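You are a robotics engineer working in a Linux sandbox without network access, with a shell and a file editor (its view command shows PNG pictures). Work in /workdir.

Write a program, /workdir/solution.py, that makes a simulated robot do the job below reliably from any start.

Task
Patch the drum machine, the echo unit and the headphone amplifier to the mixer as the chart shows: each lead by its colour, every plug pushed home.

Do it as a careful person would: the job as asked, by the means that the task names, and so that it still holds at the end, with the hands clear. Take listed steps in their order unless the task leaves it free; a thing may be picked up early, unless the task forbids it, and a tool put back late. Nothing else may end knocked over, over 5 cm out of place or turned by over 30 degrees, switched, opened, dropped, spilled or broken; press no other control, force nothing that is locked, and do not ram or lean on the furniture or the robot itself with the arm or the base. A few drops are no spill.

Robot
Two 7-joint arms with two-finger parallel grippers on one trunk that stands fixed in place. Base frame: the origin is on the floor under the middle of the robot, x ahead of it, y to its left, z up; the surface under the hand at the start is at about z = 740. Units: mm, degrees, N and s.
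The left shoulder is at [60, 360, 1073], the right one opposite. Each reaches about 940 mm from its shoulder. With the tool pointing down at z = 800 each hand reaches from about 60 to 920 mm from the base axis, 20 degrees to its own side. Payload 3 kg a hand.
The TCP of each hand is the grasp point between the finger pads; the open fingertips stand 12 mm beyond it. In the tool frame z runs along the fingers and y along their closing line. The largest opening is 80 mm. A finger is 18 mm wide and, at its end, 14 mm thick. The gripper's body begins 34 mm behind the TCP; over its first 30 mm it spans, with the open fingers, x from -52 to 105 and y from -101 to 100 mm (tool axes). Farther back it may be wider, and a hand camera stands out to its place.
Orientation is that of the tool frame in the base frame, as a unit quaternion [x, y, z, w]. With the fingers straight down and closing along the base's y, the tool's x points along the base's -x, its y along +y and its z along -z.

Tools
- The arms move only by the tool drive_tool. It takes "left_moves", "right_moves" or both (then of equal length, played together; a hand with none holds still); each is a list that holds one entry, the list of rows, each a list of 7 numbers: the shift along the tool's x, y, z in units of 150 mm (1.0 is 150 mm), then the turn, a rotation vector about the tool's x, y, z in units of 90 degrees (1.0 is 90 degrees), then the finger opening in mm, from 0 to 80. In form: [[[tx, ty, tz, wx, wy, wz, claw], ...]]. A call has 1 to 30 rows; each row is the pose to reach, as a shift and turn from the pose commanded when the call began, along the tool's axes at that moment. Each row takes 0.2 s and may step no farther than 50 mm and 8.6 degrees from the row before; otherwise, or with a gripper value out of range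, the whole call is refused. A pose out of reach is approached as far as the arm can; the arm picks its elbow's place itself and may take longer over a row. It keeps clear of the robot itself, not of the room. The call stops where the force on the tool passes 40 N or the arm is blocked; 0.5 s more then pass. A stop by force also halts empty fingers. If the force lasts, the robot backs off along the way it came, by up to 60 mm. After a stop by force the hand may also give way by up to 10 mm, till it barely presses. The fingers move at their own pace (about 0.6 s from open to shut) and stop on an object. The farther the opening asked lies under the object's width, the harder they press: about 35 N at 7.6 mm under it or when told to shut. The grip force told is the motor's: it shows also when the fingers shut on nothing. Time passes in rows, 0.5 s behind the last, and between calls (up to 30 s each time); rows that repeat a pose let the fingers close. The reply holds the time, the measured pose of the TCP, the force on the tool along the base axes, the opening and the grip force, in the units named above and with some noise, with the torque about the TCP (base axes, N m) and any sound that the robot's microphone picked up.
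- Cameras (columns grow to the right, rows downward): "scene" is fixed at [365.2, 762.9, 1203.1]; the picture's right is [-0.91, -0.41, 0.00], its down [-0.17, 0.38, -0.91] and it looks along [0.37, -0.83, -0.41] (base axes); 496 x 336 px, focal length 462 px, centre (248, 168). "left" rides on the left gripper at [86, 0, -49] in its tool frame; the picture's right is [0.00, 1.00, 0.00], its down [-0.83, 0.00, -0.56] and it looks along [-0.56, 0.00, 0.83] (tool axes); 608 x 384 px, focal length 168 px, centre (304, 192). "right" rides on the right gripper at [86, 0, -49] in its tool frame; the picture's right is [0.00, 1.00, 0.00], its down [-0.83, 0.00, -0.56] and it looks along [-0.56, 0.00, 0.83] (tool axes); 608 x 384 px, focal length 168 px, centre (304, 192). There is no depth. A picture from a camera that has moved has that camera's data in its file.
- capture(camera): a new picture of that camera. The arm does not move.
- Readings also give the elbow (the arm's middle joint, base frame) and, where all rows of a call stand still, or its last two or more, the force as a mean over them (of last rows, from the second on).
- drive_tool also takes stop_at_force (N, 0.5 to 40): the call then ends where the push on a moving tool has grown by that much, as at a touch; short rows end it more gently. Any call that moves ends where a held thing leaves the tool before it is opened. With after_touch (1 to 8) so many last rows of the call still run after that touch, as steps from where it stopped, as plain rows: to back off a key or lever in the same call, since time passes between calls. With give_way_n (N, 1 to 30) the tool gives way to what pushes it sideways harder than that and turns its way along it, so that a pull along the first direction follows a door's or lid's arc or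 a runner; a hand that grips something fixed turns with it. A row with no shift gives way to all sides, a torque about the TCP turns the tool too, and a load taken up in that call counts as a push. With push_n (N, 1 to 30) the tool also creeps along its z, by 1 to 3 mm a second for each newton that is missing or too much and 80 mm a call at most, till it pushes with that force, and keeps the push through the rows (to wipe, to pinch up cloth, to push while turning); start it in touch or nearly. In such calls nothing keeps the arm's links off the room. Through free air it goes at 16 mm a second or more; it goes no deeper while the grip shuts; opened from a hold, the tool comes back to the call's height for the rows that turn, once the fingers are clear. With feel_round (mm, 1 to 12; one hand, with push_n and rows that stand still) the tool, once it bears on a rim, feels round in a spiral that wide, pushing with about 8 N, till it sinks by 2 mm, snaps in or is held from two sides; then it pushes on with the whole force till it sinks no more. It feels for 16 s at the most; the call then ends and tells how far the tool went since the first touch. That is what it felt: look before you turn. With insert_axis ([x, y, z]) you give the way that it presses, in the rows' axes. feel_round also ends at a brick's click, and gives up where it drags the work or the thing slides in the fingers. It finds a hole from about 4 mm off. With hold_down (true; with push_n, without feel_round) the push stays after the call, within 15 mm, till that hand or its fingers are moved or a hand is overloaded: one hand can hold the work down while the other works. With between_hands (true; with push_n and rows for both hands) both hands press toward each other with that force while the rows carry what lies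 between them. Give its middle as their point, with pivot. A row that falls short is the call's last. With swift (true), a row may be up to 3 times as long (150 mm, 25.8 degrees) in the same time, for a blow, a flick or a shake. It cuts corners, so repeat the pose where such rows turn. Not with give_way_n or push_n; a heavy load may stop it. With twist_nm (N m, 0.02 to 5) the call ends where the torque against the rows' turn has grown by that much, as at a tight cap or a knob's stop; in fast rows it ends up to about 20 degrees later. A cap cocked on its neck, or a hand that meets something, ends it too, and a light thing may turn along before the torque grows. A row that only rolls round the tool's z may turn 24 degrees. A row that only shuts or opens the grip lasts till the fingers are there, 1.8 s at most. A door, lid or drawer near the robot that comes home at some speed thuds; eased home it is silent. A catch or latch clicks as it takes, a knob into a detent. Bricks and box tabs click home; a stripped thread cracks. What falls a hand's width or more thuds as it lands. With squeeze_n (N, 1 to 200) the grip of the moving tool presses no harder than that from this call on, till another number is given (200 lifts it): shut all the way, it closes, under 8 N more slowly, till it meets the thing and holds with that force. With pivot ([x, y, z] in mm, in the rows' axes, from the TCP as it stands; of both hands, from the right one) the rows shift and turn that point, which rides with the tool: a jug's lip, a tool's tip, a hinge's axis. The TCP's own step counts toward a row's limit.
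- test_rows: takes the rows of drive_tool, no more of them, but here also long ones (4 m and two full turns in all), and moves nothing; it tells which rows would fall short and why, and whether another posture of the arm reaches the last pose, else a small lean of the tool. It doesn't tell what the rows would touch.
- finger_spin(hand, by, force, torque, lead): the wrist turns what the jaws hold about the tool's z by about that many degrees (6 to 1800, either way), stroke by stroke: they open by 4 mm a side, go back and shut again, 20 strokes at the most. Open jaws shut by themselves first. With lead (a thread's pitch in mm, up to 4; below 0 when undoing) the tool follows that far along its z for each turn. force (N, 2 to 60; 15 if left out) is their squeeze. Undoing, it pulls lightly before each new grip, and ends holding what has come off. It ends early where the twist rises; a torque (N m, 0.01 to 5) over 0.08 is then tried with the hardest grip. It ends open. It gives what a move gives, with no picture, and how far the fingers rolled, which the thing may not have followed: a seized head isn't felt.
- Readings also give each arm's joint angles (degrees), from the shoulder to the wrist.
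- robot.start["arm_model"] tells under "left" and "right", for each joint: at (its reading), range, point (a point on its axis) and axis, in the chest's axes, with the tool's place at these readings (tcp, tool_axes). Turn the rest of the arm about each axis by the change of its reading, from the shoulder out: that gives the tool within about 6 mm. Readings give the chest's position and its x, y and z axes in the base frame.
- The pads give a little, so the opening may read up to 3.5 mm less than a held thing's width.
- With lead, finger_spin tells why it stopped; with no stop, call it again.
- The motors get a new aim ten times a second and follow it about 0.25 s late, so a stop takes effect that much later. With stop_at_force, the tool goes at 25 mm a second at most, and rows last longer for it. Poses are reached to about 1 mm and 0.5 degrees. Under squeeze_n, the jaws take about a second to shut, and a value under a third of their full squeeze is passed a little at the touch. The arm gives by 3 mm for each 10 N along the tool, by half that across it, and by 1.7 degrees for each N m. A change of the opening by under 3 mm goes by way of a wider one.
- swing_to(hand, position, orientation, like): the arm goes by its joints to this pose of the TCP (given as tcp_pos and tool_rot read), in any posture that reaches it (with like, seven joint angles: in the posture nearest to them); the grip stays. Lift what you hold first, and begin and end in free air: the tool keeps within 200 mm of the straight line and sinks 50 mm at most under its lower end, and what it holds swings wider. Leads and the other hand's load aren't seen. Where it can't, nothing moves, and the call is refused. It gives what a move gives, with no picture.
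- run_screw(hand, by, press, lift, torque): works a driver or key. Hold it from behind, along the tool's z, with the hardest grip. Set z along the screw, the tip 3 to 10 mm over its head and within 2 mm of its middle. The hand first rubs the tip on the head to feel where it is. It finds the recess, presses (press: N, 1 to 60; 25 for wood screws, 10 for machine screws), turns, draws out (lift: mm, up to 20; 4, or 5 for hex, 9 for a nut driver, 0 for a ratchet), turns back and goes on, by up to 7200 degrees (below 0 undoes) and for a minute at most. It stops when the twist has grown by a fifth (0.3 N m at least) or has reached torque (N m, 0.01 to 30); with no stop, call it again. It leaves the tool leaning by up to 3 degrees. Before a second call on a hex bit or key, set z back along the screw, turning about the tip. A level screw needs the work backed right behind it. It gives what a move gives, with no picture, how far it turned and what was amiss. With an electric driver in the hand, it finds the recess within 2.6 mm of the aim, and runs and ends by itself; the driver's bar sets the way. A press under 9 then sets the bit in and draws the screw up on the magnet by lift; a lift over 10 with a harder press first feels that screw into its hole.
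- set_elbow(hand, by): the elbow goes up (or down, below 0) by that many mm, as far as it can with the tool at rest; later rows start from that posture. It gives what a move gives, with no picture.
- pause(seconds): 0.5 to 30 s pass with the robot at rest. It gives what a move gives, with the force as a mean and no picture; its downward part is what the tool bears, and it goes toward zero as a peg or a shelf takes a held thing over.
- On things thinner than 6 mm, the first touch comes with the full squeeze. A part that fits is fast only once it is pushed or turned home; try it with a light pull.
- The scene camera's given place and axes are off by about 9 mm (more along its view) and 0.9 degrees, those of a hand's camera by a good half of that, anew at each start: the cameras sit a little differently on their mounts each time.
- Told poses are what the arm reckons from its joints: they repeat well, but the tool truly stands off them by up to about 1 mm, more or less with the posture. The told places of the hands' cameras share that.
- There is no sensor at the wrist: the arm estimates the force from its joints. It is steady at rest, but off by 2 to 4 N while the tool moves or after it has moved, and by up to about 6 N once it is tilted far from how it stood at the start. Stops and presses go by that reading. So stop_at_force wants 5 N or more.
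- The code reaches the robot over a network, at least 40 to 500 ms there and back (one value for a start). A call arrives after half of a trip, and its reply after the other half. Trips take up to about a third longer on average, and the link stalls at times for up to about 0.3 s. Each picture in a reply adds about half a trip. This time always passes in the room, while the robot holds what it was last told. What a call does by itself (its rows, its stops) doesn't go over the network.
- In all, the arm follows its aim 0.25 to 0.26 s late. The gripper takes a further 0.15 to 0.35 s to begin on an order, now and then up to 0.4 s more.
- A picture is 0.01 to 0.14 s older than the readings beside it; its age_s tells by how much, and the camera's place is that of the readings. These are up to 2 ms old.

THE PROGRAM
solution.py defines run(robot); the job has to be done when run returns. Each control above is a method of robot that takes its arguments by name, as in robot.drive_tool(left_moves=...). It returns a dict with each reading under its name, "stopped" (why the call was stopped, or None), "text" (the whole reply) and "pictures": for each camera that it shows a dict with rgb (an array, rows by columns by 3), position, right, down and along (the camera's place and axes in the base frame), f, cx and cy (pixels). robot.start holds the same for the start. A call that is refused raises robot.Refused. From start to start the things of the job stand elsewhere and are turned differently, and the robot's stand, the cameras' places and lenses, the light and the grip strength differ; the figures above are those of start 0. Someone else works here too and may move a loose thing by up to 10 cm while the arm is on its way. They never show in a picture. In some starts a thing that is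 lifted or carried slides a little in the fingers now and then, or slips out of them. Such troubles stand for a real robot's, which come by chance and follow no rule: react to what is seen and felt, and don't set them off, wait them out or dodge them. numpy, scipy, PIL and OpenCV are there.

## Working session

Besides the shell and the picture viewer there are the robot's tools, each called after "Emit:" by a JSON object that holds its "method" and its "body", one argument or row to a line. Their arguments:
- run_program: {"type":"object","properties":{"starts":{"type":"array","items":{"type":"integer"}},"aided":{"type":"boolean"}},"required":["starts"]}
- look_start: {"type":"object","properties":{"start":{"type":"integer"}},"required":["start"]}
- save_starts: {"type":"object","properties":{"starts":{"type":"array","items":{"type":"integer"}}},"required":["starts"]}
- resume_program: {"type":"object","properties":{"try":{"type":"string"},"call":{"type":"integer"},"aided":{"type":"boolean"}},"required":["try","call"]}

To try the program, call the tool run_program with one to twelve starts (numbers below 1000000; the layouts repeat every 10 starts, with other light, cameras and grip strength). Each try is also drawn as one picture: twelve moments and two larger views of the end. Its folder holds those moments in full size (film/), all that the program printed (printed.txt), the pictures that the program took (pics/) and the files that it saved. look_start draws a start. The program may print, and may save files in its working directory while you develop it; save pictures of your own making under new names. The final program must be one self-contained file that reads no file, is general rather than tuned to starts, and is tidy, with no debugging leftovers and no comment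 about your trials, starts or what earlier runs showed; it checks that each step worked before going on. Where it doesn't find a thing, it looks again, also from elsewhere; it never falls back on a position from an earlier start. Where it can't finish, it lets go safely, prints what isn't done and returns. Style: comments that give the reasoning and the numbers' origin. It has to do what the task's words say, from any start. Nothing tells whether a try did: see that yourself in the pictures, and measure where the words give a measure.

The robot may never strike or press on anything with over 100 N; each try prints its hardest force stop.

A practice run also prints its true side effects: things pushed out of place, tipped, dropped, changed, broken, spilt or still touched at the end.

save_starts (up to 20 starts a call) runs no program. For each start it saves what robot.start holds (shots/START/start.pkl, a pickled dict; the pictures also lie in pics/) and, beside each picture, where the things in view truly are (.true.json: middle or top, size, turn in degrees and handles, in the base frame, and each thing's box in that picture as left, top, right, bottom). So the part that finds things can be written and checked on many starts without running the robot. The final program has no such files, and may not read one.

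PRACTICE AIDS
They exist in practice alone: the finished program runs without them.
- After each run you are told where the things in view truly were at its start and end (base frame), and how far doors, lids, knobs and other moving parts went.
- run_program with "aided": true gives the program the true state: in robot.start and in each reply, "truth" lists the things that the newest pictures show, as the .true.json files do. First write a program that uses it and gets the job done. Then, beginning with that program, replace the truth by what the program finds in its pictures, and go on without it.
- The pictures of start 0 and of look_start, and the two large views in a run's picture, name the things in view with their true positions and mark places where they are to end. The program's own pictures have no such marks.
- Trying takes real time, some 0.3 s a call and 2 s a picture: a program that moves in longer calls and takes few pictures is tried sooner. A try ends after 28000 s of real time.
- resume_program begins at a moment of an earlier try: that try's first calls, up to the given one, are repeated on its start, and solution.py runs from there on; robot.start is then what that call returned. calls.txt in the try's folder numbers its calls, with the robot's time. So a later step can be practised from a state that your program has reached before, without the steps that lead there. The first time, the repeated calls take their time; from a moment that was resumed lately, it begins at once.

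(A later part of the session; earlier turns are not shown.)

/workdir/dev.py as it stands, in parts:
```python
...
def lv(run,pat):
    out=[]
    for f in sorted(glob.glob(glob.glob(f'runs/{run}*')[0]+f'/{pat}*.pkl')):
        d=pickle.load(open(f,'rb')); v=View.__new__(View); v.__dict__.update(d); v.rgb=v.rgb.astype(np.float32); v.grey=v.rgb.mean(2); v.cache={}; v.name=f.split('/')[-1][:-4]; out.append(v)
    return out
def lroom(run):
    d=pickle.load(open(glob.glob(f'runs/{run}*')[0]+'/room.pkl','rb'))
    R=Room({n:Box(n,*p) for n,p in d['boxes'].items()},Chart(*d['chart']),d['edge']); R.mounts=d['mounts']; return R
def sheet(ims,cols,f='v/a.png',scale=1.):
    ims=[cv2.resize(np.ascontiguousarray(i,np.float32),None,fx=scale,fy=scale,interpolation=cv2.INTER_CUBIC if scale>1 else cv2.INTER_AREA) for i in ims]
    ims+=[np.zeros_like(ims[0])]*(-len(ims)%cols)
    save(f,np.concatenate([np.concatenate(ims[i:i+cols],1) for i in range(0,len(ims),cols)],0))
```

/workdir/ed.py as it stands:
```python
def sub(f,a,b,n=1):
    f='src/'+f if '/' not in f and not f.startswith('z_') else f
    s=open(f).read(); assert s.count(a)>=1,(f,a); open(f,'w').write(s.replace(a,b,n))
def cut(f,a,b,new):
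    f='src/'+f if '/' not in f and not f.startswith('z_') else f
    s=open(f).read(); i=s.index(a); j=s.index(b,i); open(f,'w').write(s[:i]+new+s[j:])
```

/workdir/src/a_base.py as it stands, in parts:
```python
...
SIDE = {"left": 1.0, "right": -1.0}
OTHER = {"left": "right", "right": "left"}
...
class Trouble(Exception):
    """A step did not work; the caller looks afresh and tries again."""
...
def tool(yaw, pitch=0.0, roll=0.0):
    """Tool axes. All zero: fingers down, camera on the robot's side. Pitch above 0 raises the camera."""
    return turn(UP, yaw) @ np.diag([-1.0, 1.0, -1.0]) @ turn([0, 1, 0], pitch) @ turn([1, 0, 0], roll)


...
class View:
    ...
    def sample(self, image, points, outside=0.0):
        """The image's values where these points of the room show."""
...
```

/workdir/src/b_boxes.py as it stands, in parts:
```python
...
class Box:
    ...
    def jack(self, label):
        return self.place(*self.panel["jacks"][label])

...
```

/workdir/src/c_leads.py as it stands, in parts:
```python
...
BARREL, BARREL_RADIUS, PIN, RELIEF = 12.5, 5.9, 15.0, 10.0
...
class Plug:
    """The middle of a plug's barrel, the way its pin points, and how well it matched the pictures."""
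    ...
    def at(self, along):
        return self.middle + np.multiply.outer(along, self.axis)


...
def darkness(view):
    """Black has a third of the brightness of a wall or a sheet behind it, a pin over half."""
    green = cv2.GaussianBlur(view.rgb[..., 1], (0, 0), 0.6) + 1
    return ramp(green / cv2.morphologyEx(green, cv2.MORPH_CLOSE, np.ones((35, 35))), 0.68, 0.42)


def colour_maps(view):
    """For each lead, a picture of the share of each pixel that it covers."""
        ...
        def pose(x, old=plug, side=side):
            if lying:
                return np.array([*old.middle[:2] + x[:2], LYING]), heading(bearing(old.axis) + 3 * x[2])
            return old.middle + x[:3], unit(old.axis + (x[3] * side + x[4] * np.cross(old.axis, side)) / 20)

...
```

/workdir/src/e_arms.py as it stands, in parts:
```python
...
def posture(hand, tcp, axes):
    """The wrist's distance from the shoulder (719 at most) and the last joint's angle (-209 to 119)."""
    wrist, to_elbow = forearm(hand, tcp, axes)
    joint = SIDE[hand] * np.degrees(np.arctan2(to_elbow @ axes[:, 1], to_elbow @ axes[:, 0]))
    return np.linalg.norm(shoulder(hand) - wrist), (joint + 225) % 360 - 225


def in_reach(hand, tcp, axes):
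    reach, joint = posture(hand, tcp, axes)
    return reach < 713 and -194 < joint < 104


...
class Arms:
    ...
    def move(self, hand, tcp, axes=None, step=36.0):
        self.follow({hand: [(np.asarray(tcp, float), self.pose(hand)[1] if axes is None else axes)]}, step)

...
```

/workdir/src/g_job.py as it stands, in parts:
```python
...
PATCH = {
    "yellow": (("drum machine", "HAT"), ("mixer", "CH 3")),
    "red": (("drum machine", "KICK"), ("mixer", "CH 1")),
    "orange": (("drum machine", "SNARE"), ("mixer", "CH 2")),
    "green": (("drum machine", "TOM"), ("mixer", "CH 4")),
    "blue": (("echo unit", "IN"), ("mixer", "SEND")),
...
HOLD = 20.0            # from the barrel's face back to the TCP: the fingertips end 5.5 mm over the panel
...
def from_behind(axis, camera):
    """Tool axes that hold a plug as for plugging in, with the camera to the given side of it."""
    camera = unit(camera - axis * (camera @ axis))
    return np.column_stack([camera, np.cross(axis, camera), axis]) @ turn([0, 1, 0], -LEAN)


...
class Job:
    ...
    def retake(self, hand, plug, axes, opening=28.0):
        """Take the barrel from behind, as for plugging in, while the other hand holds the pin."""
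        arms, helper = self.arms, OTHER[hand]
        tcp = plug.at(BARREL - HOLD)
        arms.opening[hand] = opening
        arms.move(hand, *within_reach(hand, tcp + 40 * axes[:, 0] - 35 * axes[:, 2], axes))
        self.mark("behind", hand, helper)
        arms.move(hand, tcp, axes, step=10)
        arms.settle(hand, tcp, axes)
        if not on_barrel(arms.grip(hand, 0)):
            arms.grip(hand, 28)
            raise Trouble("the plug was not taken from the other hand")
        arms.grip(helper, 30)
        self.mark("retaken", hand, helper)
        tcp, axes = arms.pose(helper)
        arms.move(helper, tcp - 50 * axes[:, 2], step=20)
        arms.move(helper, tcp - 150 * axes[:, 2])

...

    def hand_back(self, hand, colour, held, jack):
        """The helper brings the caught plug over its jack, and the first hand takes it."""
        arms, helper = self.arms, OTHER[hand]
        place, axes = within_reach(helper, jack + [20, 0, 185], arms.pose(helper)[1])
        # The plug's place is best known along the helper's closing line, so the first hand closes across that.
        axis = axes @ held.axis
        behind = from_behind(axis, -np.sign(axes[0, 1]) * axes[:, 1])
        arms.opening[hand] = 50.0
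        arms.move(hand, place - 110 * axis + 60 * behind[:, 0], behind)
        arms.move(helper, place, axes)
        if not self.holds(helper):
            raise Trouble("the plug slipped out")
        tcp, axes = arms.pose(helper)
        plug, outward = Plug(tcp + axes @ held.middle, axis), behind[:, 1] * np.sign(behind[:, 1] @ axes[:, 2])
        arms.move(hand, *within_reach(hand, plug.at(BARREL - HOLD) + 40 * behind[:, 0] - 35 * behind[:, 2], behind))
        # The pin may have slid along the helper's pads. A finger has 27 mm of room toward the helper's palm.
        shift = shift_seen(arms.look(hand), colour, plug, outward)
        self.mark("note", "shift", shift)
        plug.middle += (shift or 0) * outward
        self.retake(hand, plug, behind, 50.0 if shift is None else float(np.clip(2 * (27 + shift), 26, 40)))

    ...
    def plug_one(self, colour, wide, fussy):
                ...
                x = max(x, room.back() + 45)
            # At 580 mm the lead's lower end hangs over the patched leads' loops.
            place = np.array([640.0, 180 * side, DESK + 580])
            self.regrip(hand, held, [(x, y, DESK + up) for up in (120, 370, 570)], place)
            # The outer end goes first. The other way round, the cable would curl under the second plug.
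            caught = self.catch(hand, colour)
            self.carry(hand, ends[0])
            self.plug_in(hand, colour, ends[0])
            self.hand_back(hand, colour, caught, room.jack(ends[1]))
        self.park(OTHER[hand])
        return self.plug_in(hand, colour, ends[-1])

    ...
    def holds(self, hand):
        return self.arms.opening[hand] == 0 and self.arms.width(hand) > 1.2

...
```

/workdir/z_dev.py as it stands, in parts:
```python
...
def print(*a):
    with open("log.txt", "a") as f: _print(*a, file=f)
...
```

```bash
cd /workdir && sed -n '/== red/,/== pink/p' runs/041_start53/log.txt | grep -v "== ready" | cut -c1-230; ls runs/041_start53 | grep -v pkl | head -20
```

```text
== red KICK wide=False t=250 c=142 v=40
  plugs [704. 438. 746.] b99 z0.00 s0.95; [752.4 109.8 746. ] b-81 z0.00 s0.92; plans 0.8 [704.  438.  753.5] [ 0. -0.  0. 99.]; t=264 c=150
  note spares (1.5,) [704.2 437.5 746. ] 0.9578099967707213 (np.float64(0.018595041322314047), array([704.2, 437.5, 753.5]), 22.0)
  note run up 0.0 [ 74.1 -42.8   0. ]
  note width 10.9
  plugs [ 724.5   51.5 1081.4] b-66 z-1.00 s0.90; plans t=346 c=186
  plugs [ 724.1   51.4 1081.4] b-71 z-1.00 s0.91; plans t=349 c=188
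  aim left ('drum machine', 'KICK') [698.5 206.2 784. ]
  track drum machine [-3.   2.4  0.   2.2]
  push [ 0.4 -0.3  7.1] [-0.3, -0.7, 0.3] stop  t=377 c=206
  push [0.1 0.1 2.4] [1.8, -1.8, -6.4] stop SNAP t=389 c=207
  push [ 0.5 -0.3  2.2] [-0.5, 0.0, -0.8] stop  t=391 c=208
  note shift 0
  swing right [-14.   19.6  -0.2  98.2  -0.1  62.3 -14.2] None
  aim left ('mixer', 'CH 1') [695.7 210.3 784. ]
  push [ 0.6 -0.6  4.5] [1.4, -0.9, 0.6] stop  t=428 c=231
  push [ 0.6 -0.8 -0. ] [0.8, -0.3, 1.0] stop SNAP t=431 c=232
== orange SNARE wide=False t=449 c=245 v=59
  plugs [794.5  63.9 746. ] b-87 z0.00 s0.95; plans t=463 c=253
  note bring left [794.5  63.9 746. ] (np.float64(4.1), array([36.7,  0. ,  0. ])) None
  note spares (1.5,) [794.1  62.5 746. ] 0.9344976656578823 (np.float64(4.263003064313522), array([794.6,  66.2, 758.3]), 36.4)
  note run up 0.0 [74.7 22.1  0. ] [ 26. -87.   0.] [ -9.3 -78.6   0. ]
orange lead: the fingers met something beside the orange plug
  [v066_l_trouble t=493 c=262 w=35.9 F=[-0.4, 1.9, 0.0] M=[-0.04, -0.17, 0.01] q3=27.6]
  [v067_r_trouble t=493 c=262 w=30.0 F=[-0.4, 0.8, -1.1] M=[-0.23, -0.07, -0.07] q3=-0.3]
== orange SNARE wide=True t=503 c=269 v=67
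  plugs [778.7 394.4 746. ] b93 z0.00 s0.93; plans 1.1 [778.7 394.4 753.5] [ 0. -0.  0. 93.]; t=534 c=293
  note spares (1.5,) [779.4 394.2 746. ] 0.912162707027016 (np.float64(0.018595041322314047), array([779.4, 394.2, 753.5]), 22.0)
  note run up 0.0
  note width 10.9
  plugs [ 726.6   55.6 1080.5] b-85 z-1.00 s0.88; plans t=628 c=337
  plugs [ 726.8   55.7 1080.4] b-86 z-1.00 s0.88; plans t=630 c=339
  aim left ('drum machine', 'SNARE') [653.2 209.7 784. ]
  push [ 0.7 -0.4  3.4] [0.1, -0.4, -1.3] stop  t=659 c=358
  push [ 0.4 -0.4 -0.4] [-0.6, 1.2, -0.9] stop SNAP t=661 c=359
  note shift 0
  swing right [-14.   19.6  -0.3  98.2   0.   62.3 -14.3] None
  aim left ('mixer', 'CH 2') [653.4 209.5 784. ]
  push [ 0.6 -0.4  3.9] [-0.2, 0.4, -0.1] stop  t=703 c=386
  push [ 0.9 -0.7 -0.5] [-0.2, 1.0, -0.7] stop SNAP t=705 c=387
== green TOM wide=False t=710 c=390 v=89
  plugs [869.5  84.4 746. ] b-95 z0.00 s0.96; [906.3 412.7 746. ] b83 z0.00 s0.95; plans 9.3 [903.5 409.6 758.2] [  32.  -24.    0. -122.]; t=720 c=398
  note bring left [906.3 412.7 746. ] (np.float64(2.1), array([231.3,  35. ,   0. ])) [869.2 411.4 776.5]
  note spares (1.5,) [908.8 415.1 746. ] 0.9387045136719461 (np.float64(2.2800000000000002), array([906.2, 412.3, 758.3]), 36.4)
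  note run up 0.0
  note width 10.9
  note place [870.2 460.3 778.3] [  23.3   -8.     0.  -102.9]
== green TOM wide=False t=748 c=411 v=95
  plugs [867.1 134.6 746. ] b-83 z0.00 s0.96; [871.  462.8 746. ] b80 z0.00 s0.95; plans 3.6 [865.4 137.5 758. ] [-28. -12.   0. 107.]; 2.1 [870.1 462.5 756.7] [ 8. -7.  0. 72.]; t=760 c=419
  note spares (1.5,) [872.1 463.4 746. ] 0.9349546821724508 (np.float64(1.487107438016529), array([871. , 461.5, 757.5]), 22.0)
  note run up 0.0
  note width 10.9
  plugs [ 728.7   52.4 1080.2] b-92 z-1.00 s0.90; plans t=851 c=465
  plugs [ 729.3   52.6 1080.2] b-79 z-1.00 s0.89; plans t=853 c=467
  aim left ('drum machine', 'TOM') [654.2 167.6 784. ]
  push [ 0.2 -1.  13.3] [-1.3, 0.3, -0.2] stop  t=883 c=487
  push [-0.8 -0.7  0.3] [-1.4, 0.5, 0.4] stop SNAP t=887 c=488
  push [-0.9 -0.7  0.3] [-0.9, 0.7, 0.0] stop  t=889 c=489
  note shift 0
  swing right [-13.5  19.7  -0.8  98.1   0.1  62.3 -14.2] None
  aim left ('mixer', 'CH 4') [653.9 167.6 784. ]
  push [ 0.4 -0.5  3. ] [-0.5, 0.4, -0.9] stop  t=925 c=511
  push [ 0.7 -0.6 -1.1] [-0.5, 0.0, 0.4] stop SNAP t=928 c=512
  ! pop 933.0 515
  ! thud 937.0 516
  swing left [-13.   19.5  -1.3  98.5   0.4  61.8 -14.4] None
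== blue IN wide=False t=950 c=527 v=114
  plugs [ 745.4 -425.5  746. ] b-93 z0.00 s0.96; [760.3 -92.9 746. ] b88 z0.00 s0.95; plans 0.6 [ 745.4 -425.5  753.5] [  0.  -0.   0. -93.]; t=966 c=535
  note spares (1.5,) [ 745.7 -425.6  746. ] 0.9581363533885845 (np.float64(0.022322034942602164), array([ 745.7, -425.6,  753.5]), 22.0)
  note run up 0.0 [65.9 65.7  0. ] [25.7 74.5  0. ]
  note width 10.9
  plugs [ 724.2  -53.9 1081.3] b82 z-1.00 s0.94; [ 695.   -47.9 1079.6] b167 z-0.06 s0.60; plans t=1048 c=573
  plugs [ 724.3  -53.9 1081.3] b83 z-1.00 s0.94; [ 694.3  -47.8 1079.8] b167 z-0.06 s0.59; plans t=1052 c=575
  aim right ('echo unit', 'IN') [ 697.2 -189.5  784.1]
  push [ 0.3 -0.2  6.2] [-1.1, 1.1, -1.3] stop  t=1079 c=592
  push [-2.  -1.9  1.5] [1.2, 1.2, -1.5] stop SNAP t=1087 c=593
  push [-1.8 -1.9  1.5] [0.9, 0.8, -1.3] stop  t=1089 c=594
  note shift -1
  swing left [-13.9  19.6  -0.4  98.2   0.   62.2 -14.1] None
  aim right ('mixer', 'SEND') [ 697.4 -189.6  784.1]
  track mixer [-15.7   3.9   0.    7.7]
  push [-0.5 -0.   5. ] [-0.2, 1.7, -0.9] stop  t=1127 c=617
  push [-0.3  0.3  1. ] [-0.4, 1.1, -0.1] stop SNAP t=1129 c=618
== pink LEFT wide=False t=1134 c=621 v=128
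calls.txt
film
film.png
log.txt
pics
printed.txt
s067_trouble.png
solution.py
```

View /workdir/runs/041_start53/film.png

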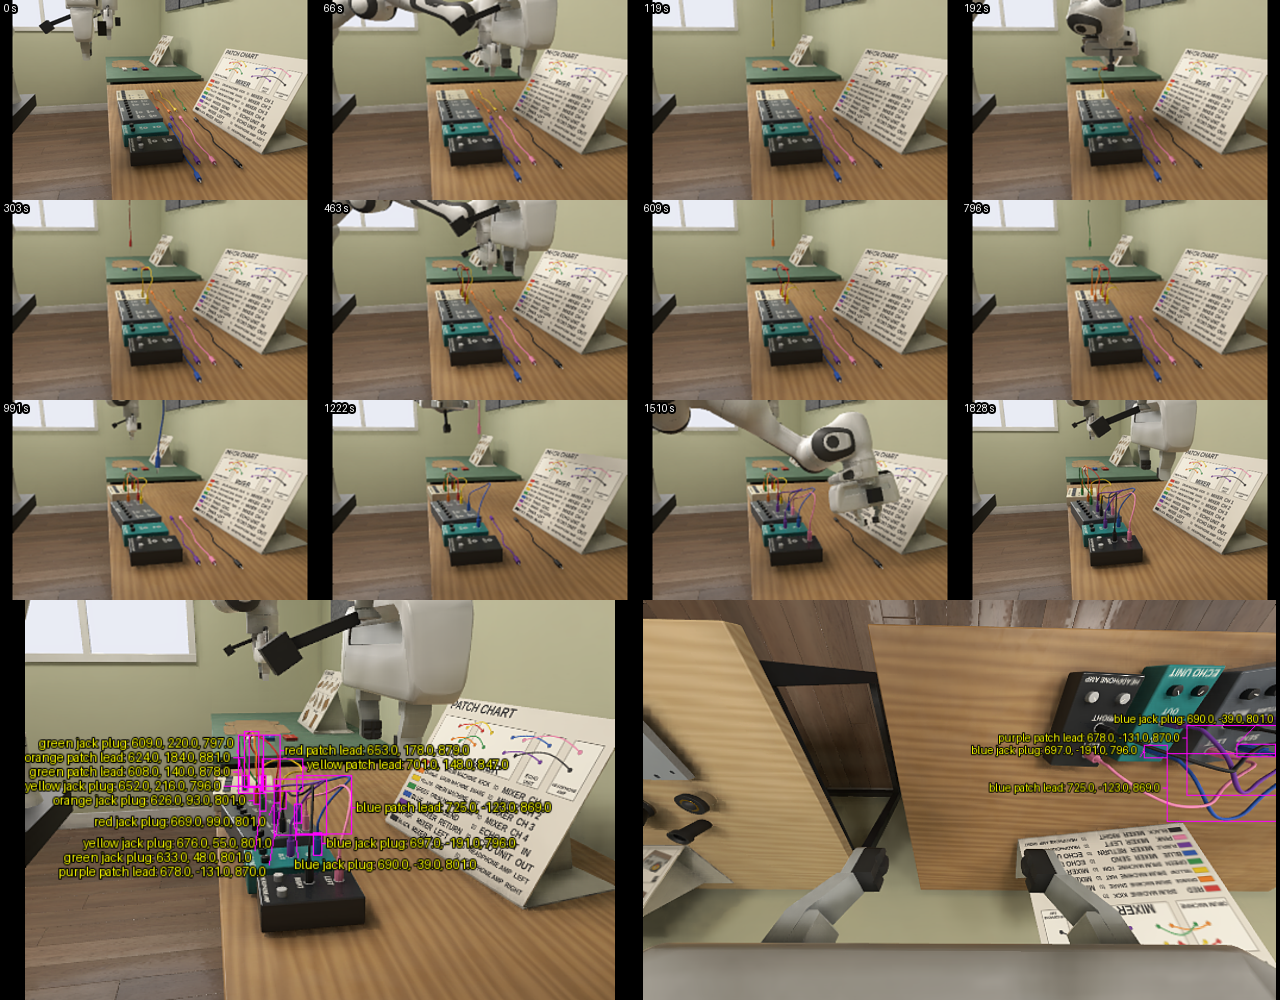

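```bash
cd /workdir && sed -n '505,522p' runs/041_start53/calls.txt | cut -c1-260; ls runs/041_start53/v1{0,1}*; cat t24.py; sed -n '/open again/,$p' runs/041_start53/log.txt | cut -c1-200
```

```text
505 918.2 s drive_tool
506 919.0 s drive_tool
507 919.2 s capture
508 920.6 s drive_tool
509 920.8 s capture
510 921.7 s drive_tool
511 925.2 s drive_tool
512 927.5 s drive_tool
513 929.2 s drive_tool
514 930.5 s drive_tool
515 933.0 s drive_tool
516 937.0 s drive_tool
517 938.3 s swing_to
518 941.0 s drive_tool
519 941.1 s capture
520 943.1 s drive_tool
521 943.2 s capture
522 945.3 s drive_tool
runs/041_start53/v100_l_take.pkl
runs/041_start53/v101_l_take.pkl
runs/041_start53/v102_r_find_hanging.pkl
runs/041_start53/v103_r_find_hanging.pkl
runs/041_start53/v104_r_find_hanging.pkl
runs/041_start53/v105_l_aim.pkl
runs/041_start53/v106_l_aim.pkl
runs/041_start53/v107_l_hand_back.pkl
runs/041_start53/v108_l_aim.pkl
runs/041_start53/v109_l_aim.pkl
runs/041_start53/v110_r_scan.pkl
runs/041_start53/v111_r_scan.pkl
runs/041_start53/v112_r_scan.pkl
runs/041_start53/v113_r_scan.pkl
runs/041_start53/v114_r_scan.pkl
runs/041_start53/v115_r_scan.pkl
runs/041_start53/v116_r_scan.pkl
runs/041_start53/v117_r_scan.pkl
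runs/041_start53/v118_r_scan.pkl
runs/041_start53/v119_r_take.pkl
exec(open('dev.py').read())
import sys
ims=[]
for a in sys.argv[3:]:
    r,n=a.split(':')
    if n.startswith('s'):
        f=glob.glob(glob.glob(f'runs/{r}*')[0]+f'/{n}*.png')[0]; im=cv2.resize(cv2.imread(f)[...,::-1],(608,384)).astype(np.float32)
    else: im=lv(r,f'v{int(n):03d}')[0].rgb.copy()
    cv2.putText(im,a,(2,12),0,0.45,(255,255,0),1); ims.append(im)
sheet(ims,int(sys.argv[1]),scale=float(sys.argv[2]))
CH 4 of the mixer is open again
== green CH 4 wide=False t=1700 c=923 v=178
  plugs [712.7 422.9 746. ] b-19 z0.00 s0.93; plans 1.1 [712.7 422.9 753.5] [  0.  -0.   0. -19.]; t=1709 c=931
  note spares (1.5,) [712.6 423.6 746. ] 0.8883243908097269 (np.float64(0.018595041322314047), array([712.6, 423.6, 753.5]), 22.0)
  note run up 0.0
  note width 10.9
  aim left ('mixer', 'CH 4') [653.9 167.6 784. ]
  push [-0.6 -0.2  8. ] [-2.1, 0.5, -2.1] stop  t=1780 c=966
  push [-2.5 -0.2  3.3] [-0.6, -0.5, -1.1] stop SNAP t=1791 c=967
  push [-2.3 -0.3  3.2] [-0.8, 0.4, -0.4] stop  t=1793 c=968
All eight leads are patched.
```

```bash
cd /workdir && python t24.py 2 1.2 041_start53:108 041_start53:109 041_start43:106 041_start43:107 041_start53:110 041_start53:113; ls runs/041_start43/ | grep aim | sed -n 13,16p
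```

```text
v089_l_aim.pkl
v090_l_aim.pkl
v092_l_aim.pkl
v093_l_aim.pkl
```

View /workdir/v/a.png

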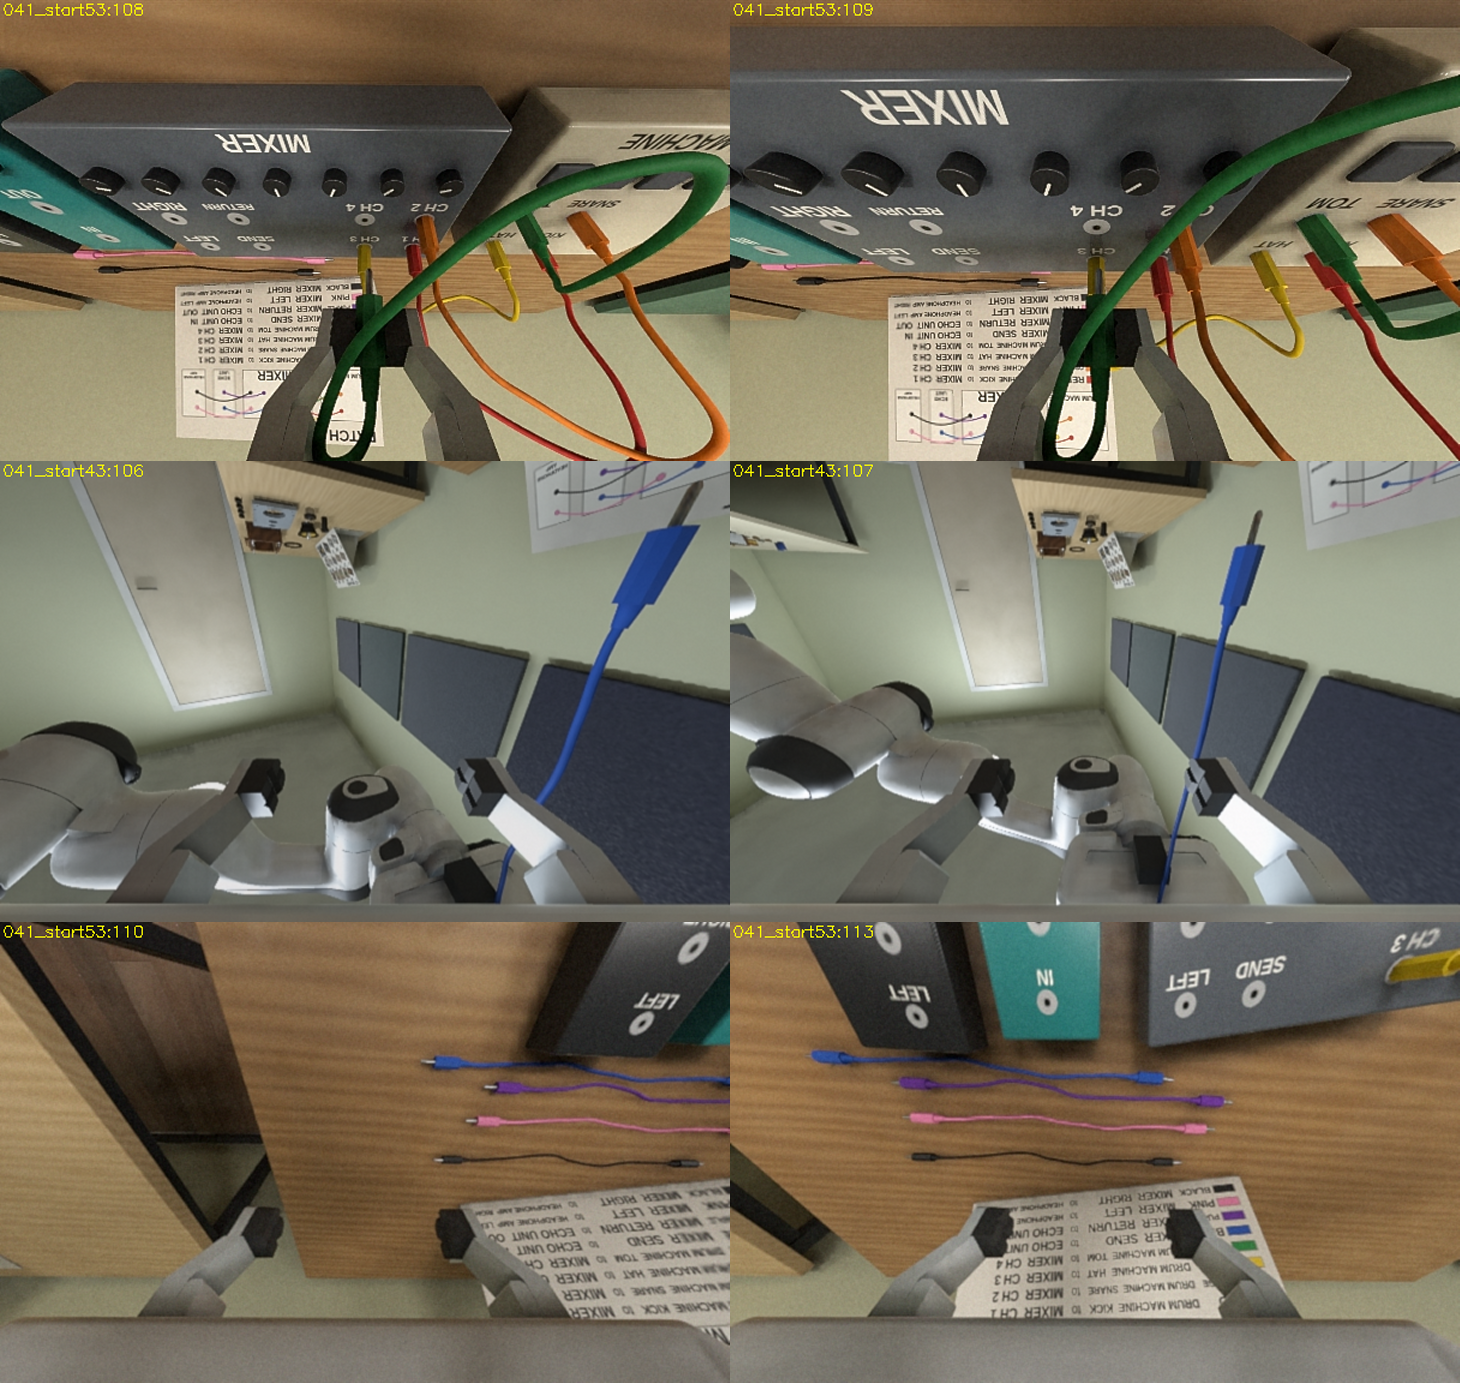

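```bash
cd /workdir && python t24.py 2 1.2 041_start53:105 041_start53:106 041_start53:107 041_start43:91 041_start43:92 041_start43:93; cat dev.py
```

```text
import glob,pickle,time
exec(''.join(open(f).read() for f in sorted(glob.glob('src/*.py'))))
np.set_printoptions(precision=2,suppress=True,linewidth=170)
def mkview(d,mount=None):
    h=d['cam']; s=d['state']
    return View(d['pic'],h,np.array(s[h+'_tcp_pos']),Rotation.from_quat(s[h+'_tool_rot']).as_matrix(),s[h+'_grip_width'],np.zeros(6) if mount is None else mount[h])
def loadviews(run,mount=None):
    return [mkview(d,mount) for d in (pickle.load(open(f,'rb')) for f in sorted(glob.glob(f'runs/{run}/snap*.pkl'))) if d['cam']!='scene']
def save(f,rgb): cv2.imwrite(f,np.ascontiguousarray(np.clip(rgb,0,255).astype(np.uint8)[...,::-1]))
def ortho(v,z,x0,x1,y0,y1,s=1.,im=None):
    return v.sample(v.rgb if im is None else im,grid(np.arange(x1,x0,-s),np.arange(y1,y0,-s),[z])[:,:,0])
def survey(s):
    cal=pickle.load(open('cal.pkl','rb'))[s]
    V=loadviews(f'004_start{s}',cal[0])
    for v in V: v.white=cal[2][v.hand]
    return V,{n:Box(n,*p) for n,p in cal[1].items()}
def truths(s):
    import json
    T={}
    for f in glob.glob(f'shots/{s}/pics/*.true.json'):
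        for t in json.load(open(f))['things']:
            if 'jack plug' in t['name']: T.setdefault(t['name'].split()[0],set()).add(tuple(t['centre']))
    return T
def lv(run,pat):
    out=[]
    for f in sorted(glob.glob(glob.glob(f'runs/{run}*')[0]+f'/{pat}*.pkl')):
        d=pickle.load(open(f,'rb')); v=View.__new__(View); v.__dict__.update(d); v.rgb=v.rgb.astype(np.float32); v.grey=v.rgb.mean(2); v.cache={}; v.name=f.split('/')[-1][:-4]; out.append(v)
    return out
def lroom(run):
    d=pickle.load(open(glob.glob(f'runs/{run}*')[0]+'/room.pkl','rb'))
    R=Room({n:Box(n,*p) for n,p in d['boxes'].items()},Chart(*d['chart']),d['edge']); R.mounts=d['mounts']; return R
def sheet(ims,cols,f='v/a.png',scale=1.):
    ims=[cv2.resize(np.ascontiguousarray(i,np.float32),None,fx=scale,fy=scale,interpolation=cv2.INTER_CUBIC if scale>1 else cv2.INTER_AREA) for i in ims]
    ims+=[np.zeros_like(ims[0])]*(-len(ims)%cols)
    save(f,np.concatenate([np.concatenate(ims[i:i+cols],1) for i in range(0,len(ims),cols)],0))
```

View /workdir/v/a.png

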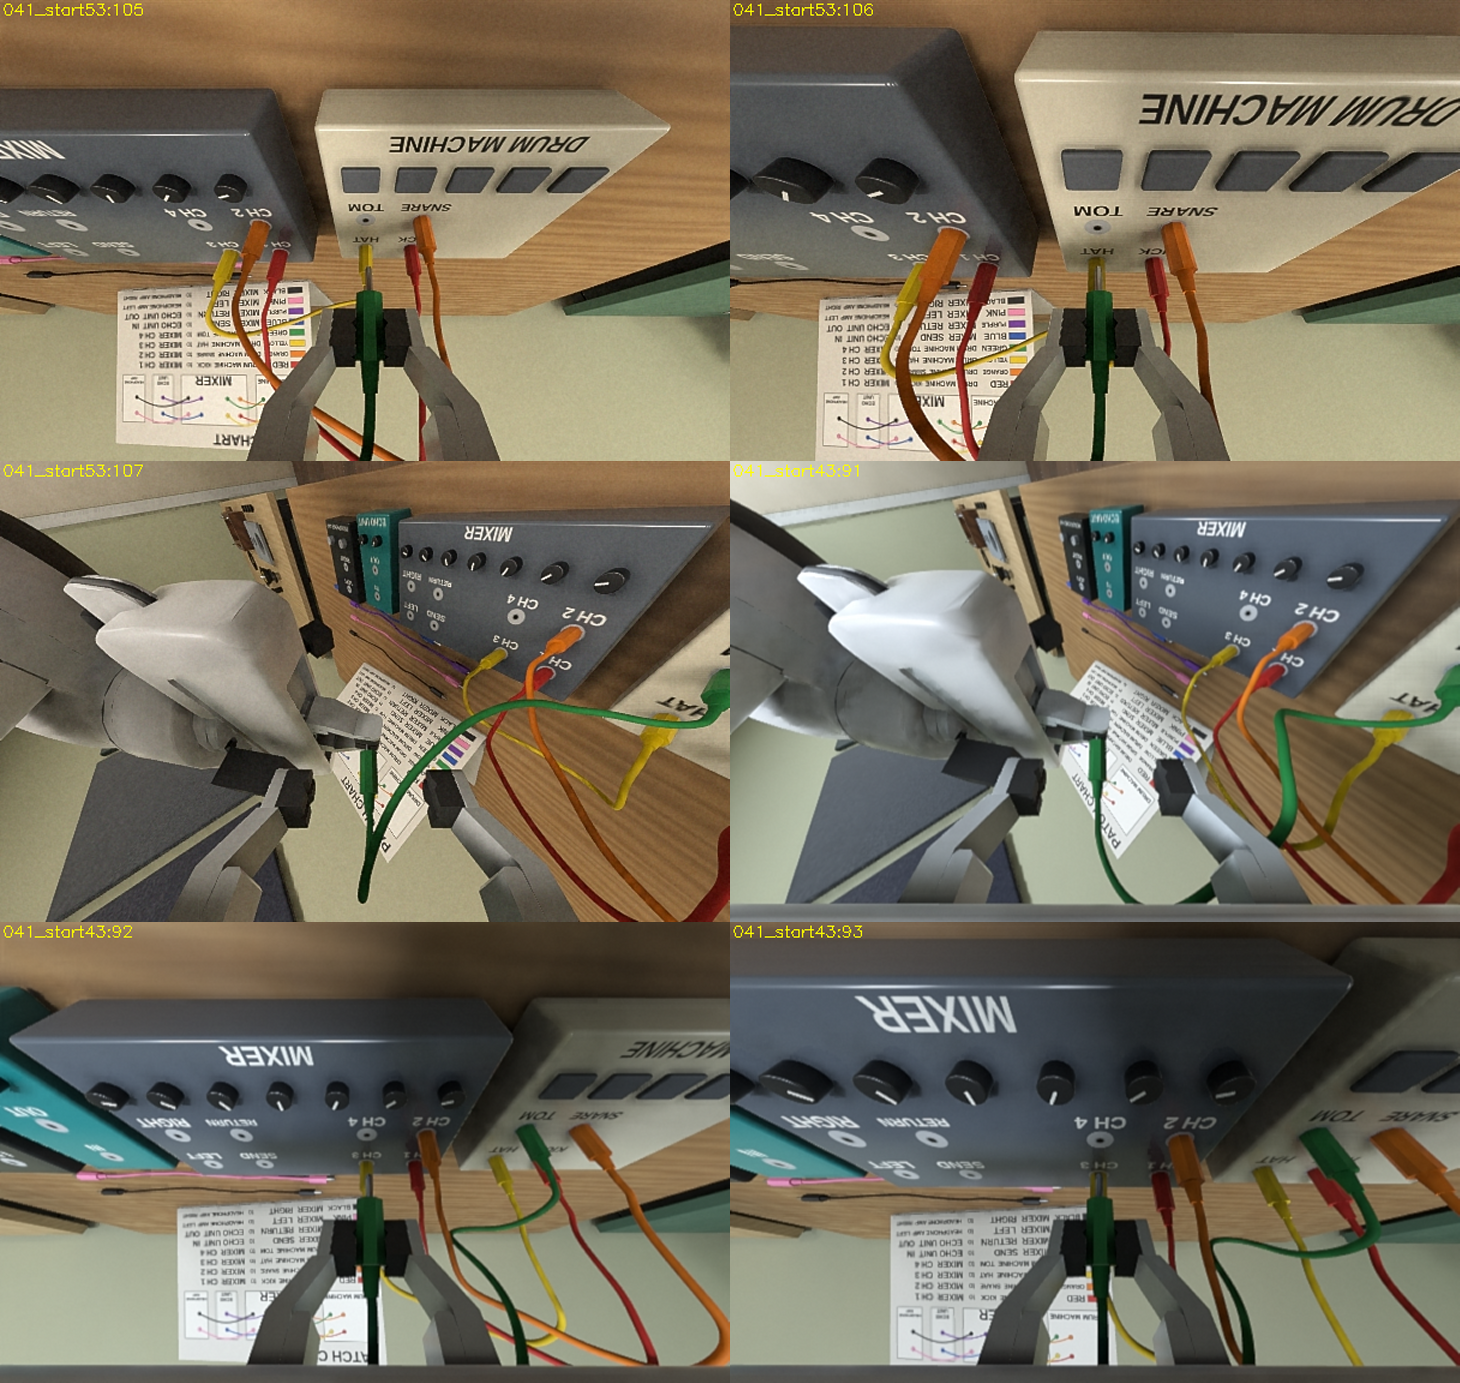

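```bash
cd /workdir && cat > t67.py <<'E'
exec(open('dev.py').read())
import sys,re
def colours(run):
    out=[]
    for l in open(run+'/log.txt'):
        m=re.match(r'== (\w+) .* wide=\w+ t=\d+ c=\d+ v=(\d+)',l)
        if m: out.append((int(m[2]),m[1]))
    return out
def front(v,colour):
    m=colour_maps(v)[colour] if colour!='black' else darkness(v)
    g=v.opening/2
    out=[]
    for s in (-1,1):
        pts=np.array([[9,s*(g+np.interp(z,[-31,-20,-4,12],[24,16,8,7])),z] for z in np.arange(-30,12,1.)])
        out.append(v.sample(m,v.tcp+pts@v.tool.T))
    return np.array(out)
if __name__=='__main__':
  for pat in sys.argv[1:]:
    for run in sorted(glob.glob(f'runs/{pat}*')):
        C=colours(run); res=[]
        for v in lv(run[5:],'v*_aim'):
            n=int(v.name[1:4]); c=[c for k,c in C if k<n][-1]
            if c=='black': continue
            f=front(v,c)
            if (f>0.6).sum()>1: res.append(f'{n}{c[:3]}{(f>0.6).sum(1)}')
        print(run[5:],*res,flush=True)
E
python t67.py 041 038 034 033 2>&1 | cut -c1-250; grep -l "! pop" runs/*/log.txt
```

```text
041_start43
041_start46
041_start47
041_start53 108gre[0 3]
041_start57
041_start65 31yel[10  0]
038_start38
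038_start41
038_start42
038_start49
038_start60
038_start74
034_start33
034_start37
034_start39
034_start50
034_start54
034_start55
033_start31
033_start32
033_start36
033_start40 42yel[1 2]
033_start44
033_start45
runs/024_start24/log.txt
runs/026_start22/log.txt
runs/041_start53/log.txt
```

```bash
cd /workdir && cat > t68.py <<'E'
exec(open('dev.py').read())
import sys
ims=[]
for pat in sys.argv[1:]:
  for run in sorted(glob.glob(f'runs/{pat}*')):
    vs=lv(run[5:],'v*_hand_back')[:8]
    for v in vs:
        im=v.rgb[110:,:].copy()
        if v.hand=='right': im=im[:,::-1].copy()
        im=im[:,230:].copy()
        cv2.putText(im,run[-2:]+':'+v.name[1:4],(2,22),0,0.8,(255,0,0),2); ims.append(im)
    ims+=[np.zeros_like(ims[0])]*(-len(ims)%8)
sheet(ims,8,scale=0.6)
E
python t68.py 041
```

```text
(no output)
```

View /workdir/v/a.png

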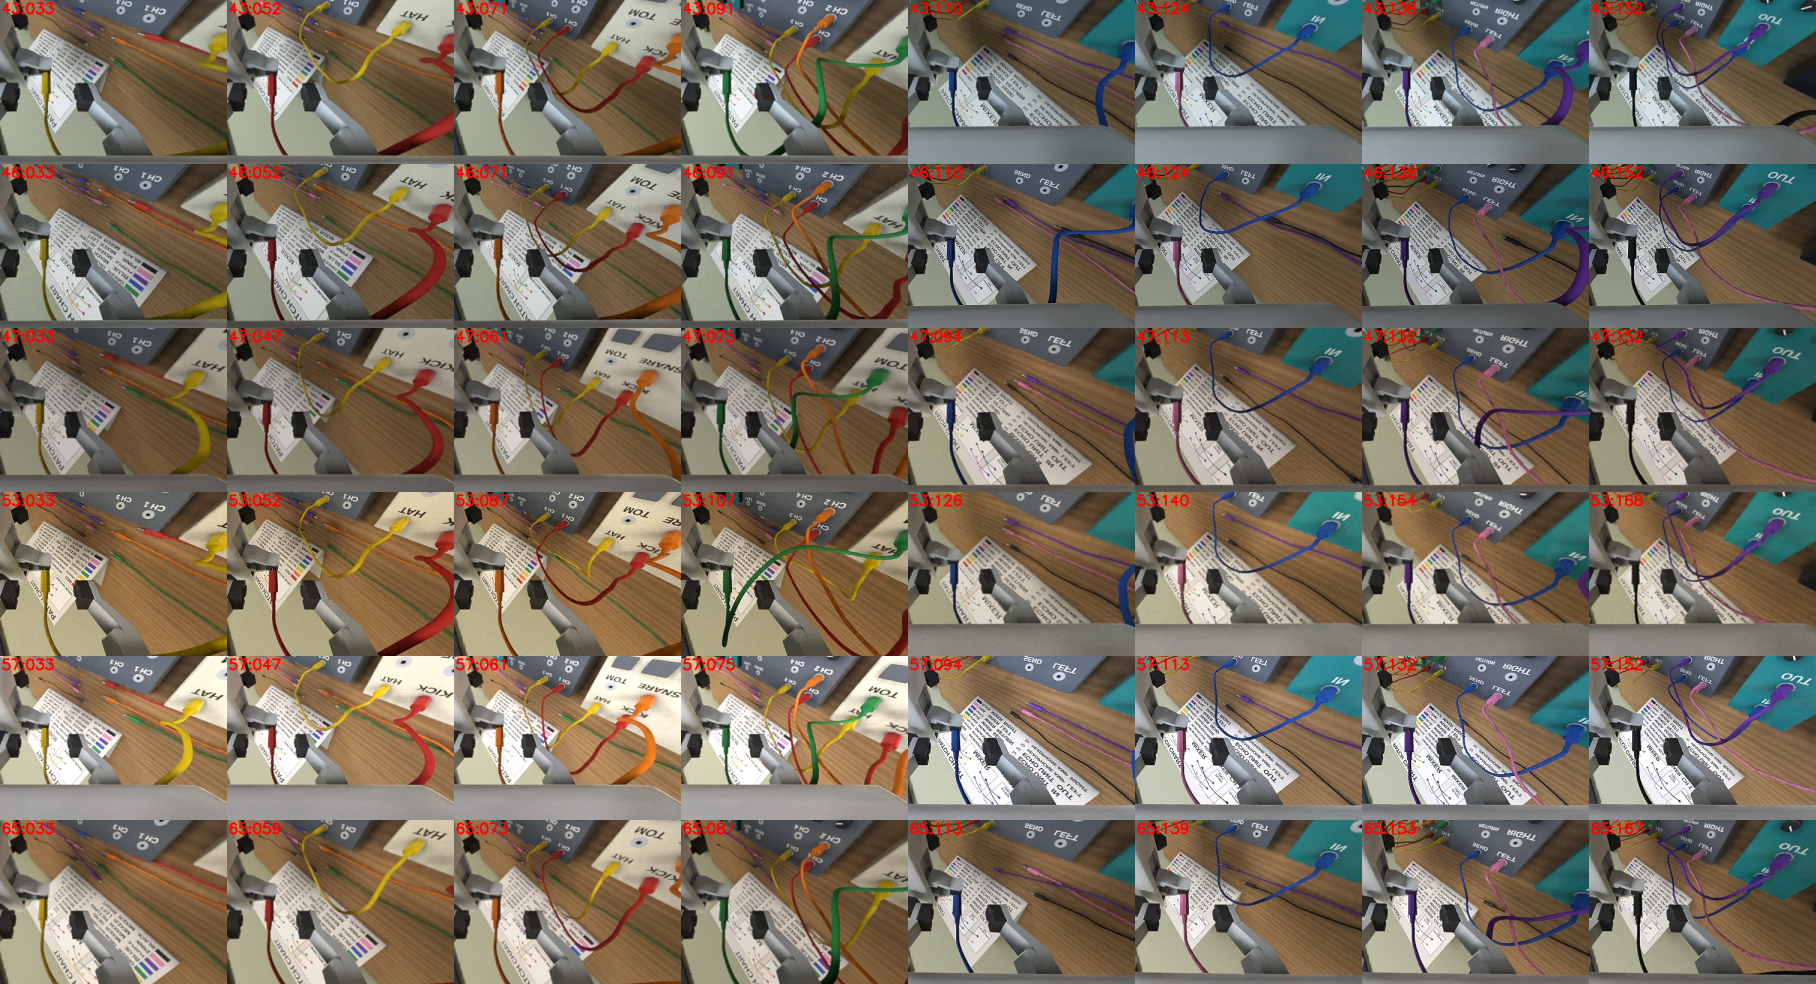

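```bash
cd /workdir && cat > t69.py <<'E'
exec(open('dev.py').read())
import sys
for run in ['038_start60','038_start41','038_start42','041_start53','038_start74','041_start65','041_start46','041_start47','038_start38','038_start49']:
    R=lroom(run); out=[]
    for colour,(o,i) in PATCH.items():
        a,j=R.jack(o),R.jack(i); hand='left' if a[1]>j[1] else 'right'; side=SIDE[hand]; helper=OTHER[hand]
        axes=tool(78*side,-45); held=Plug([-22,0,0],[0.985,0,0.174])
        axis=axes@held.axis; behind=from_behind(axis,-np.sign(axes[0,1])*axes[:,1])
        best=None
        for span in range(100,216,5):
            place=np.array([j[0]+int(sys.argv[1]),a[1]-side*span,j[2]+185])
            p=Plug(place+axes@held.middle,axis)
            poses=[place-110*axis+60*behind[:,0],p.at(BARREL-HOLD)+40*behind[:,0]-35*behind[:,2],p.at(BARREL-HOLD)]
            if all(posture(hand,t,behind)[0]<700 for t in poses) and in_reach(helper,place,axes): best=span
        out.append(f'{colour[:3]} {abs(a[1]-j[1]):.0f}/{best}')
    print(run,*out)
print(axis,behind, [posture(hand,t,behind) for t in poses])
E
python t69.py 20
```

```text
038_start60 yel 128/215 red 125/215 ora 126/215 gre 129/215 blu 142/215 pin 205/215 pur 141/215 bla 204/215
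038_start41 yel 114/215 red 111/215 ora 110/215 gre 113/215 blu 142/215 pin 191/215 pur 143/215 bla 195/215
038_start42 yel 128/215 red 125/215 ora 129/215 gre 132/215 blu 144/215 pin 190/215 pur 143/215 bla 191/215
041_start53 yel 118/215 red 115/215 ora 117/215 gre 120/215 blu 140/215 pin 195/215 pur 140/215 bla 193/215
038_start74 yel 130/215 red 127/215 ora 126/215 gre 129/215 blu 136/215 pin 202/215 pur 139/215 bla 206/215
041_start65 yel 131/215 red 128/215 ora 128/215 gre 131/215 blu 145/215 pin 193/215 pur 145/215 bla 193/215
041_start46 yel 123/215 red 120/215 ora 127/215 gre 130/215 blu 137/215 pin 205/215 pur 139/215 bla 198/215
041_start47 yel 120/215 red 117/215 ora 114/215 gre 118/215 blu 145/215 pin 203/215 pur 145/215 bla 206/215
038_start38 yel 121/215 red 118/215 ora 122/215 gre 125/215 blu 136/215 pin 205/215 pur 137/215 bla 204/215
038_start49 yel 131/215 red 128/215 ora 126/215 gre 129/215 blu 142/215 pin 200/215 pur 145/215 bla 198/215
[-0.12  0.56 -0.82] [[-0.95 -0.17  0.26]
 [ 0.02  0.8   0.6 ]
 [-0.31  0.57 -0.76]] [(np.float64(437.5151126588881), np.float64(-38.040649074304895)), (np.float64(429.7830197250625), np.float64(-41.075496895952284)), (np.float64(473.88962302984294), np.float64(-38.562821555025494))]
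```

```bash
cd /workdir && cat > e1.py <<'E'
from ed import sub,cut
G="src/g_job.py"
cut(G,"    def hand_back(self","        tcp, axes = arms.pose(helper)\n        plug, outward",'''    def hand_back(self, hand, colour, held):
        """The first hand takes the caught plug from the helper. That stays 205 mm from the plugged end:
        any nearer, the slack may bulge out between the open fingers, and the hand would later hook it."""
        arms, helper = self.arms, OTHER[hand]
        tcp, axes = arms.pose(helper)
        # The plug's place is best known along the helper's closing line, so the first hand closes across that.
        axis = axes @ held.axis
        behind = from_behind(axis, -np.sign(axes[0, 1]) * axes[:, 1])
        arms.opening[hand] = 50.0
        arms.move(hand, tcp - 110 * axis + 60 * behind[:, 0], behind)
        if not self.holds(helper):
            raise Trouble("the plug slipped out")
''')
sub(G,"        tcp, axes = arms.pose(helper)\n        plug, outward","        plug, outward")
sub(G,"self.hand_back(hand, colour, caught, room.jack(ends[1]))","self.hand_back(hand, colour, caught)")
E
python e1.py && sed -n '/def hand_back/,/plugging in/p' src/g_job.py && ./build.sh dev
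```

```text
    def hand_back(self, hand, colour, held):
        """The first hand takes the caught plug from the helper. That stays 205 mm from the plugged end:
        any nearer, the slack may bulge out between the open fingers, and the hand would later hook it."""
        arms, helper = self.arms, OTHER[hand]
        tcp, axes = arms.pose(helper)
        # The plug's place is best known along the helper's closing line, so the first hand closes across that.
        axis = axes @ held.axis
        behind = from_behind(axis, -np.sign(axes[0, 1]) * axes[:, 1])
        arms.opening[hand] = 50.0
        arms.move(hand, tcp - 110 * axis + 60 * behind[:, 0], behind)
        if not self.holds(helper):
            raise Trouble("the plug slipped out")
        plug, outward = Plug(tcp + axes @ held.middle, axis), behind[:, 1] * np.sign(behind[:, 1] @ axes[:, 2])
        arms.move(hand, *within_reach(hand, plug.at(BARREL - HOLD) + 40 * behind[:, 0] - 35 * behind[:, 2], behind))
        # The pin may have slid along the helper's pads. A finger has 27 mm of room toward the helper's palm.
        shift = shift_seen(arms.look(hand), colour, plug, outward)
        self.mark("note", "shift", shift)
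        plug.middle += (shift or 0) * outward
        self.retake(hand, plug, behind, 50.0 if shift is None else float(np.clip(2 * (27 + shift), 26, 40)))

    # ------------------------------------------------------------ plugging in
1970 solution.py
```

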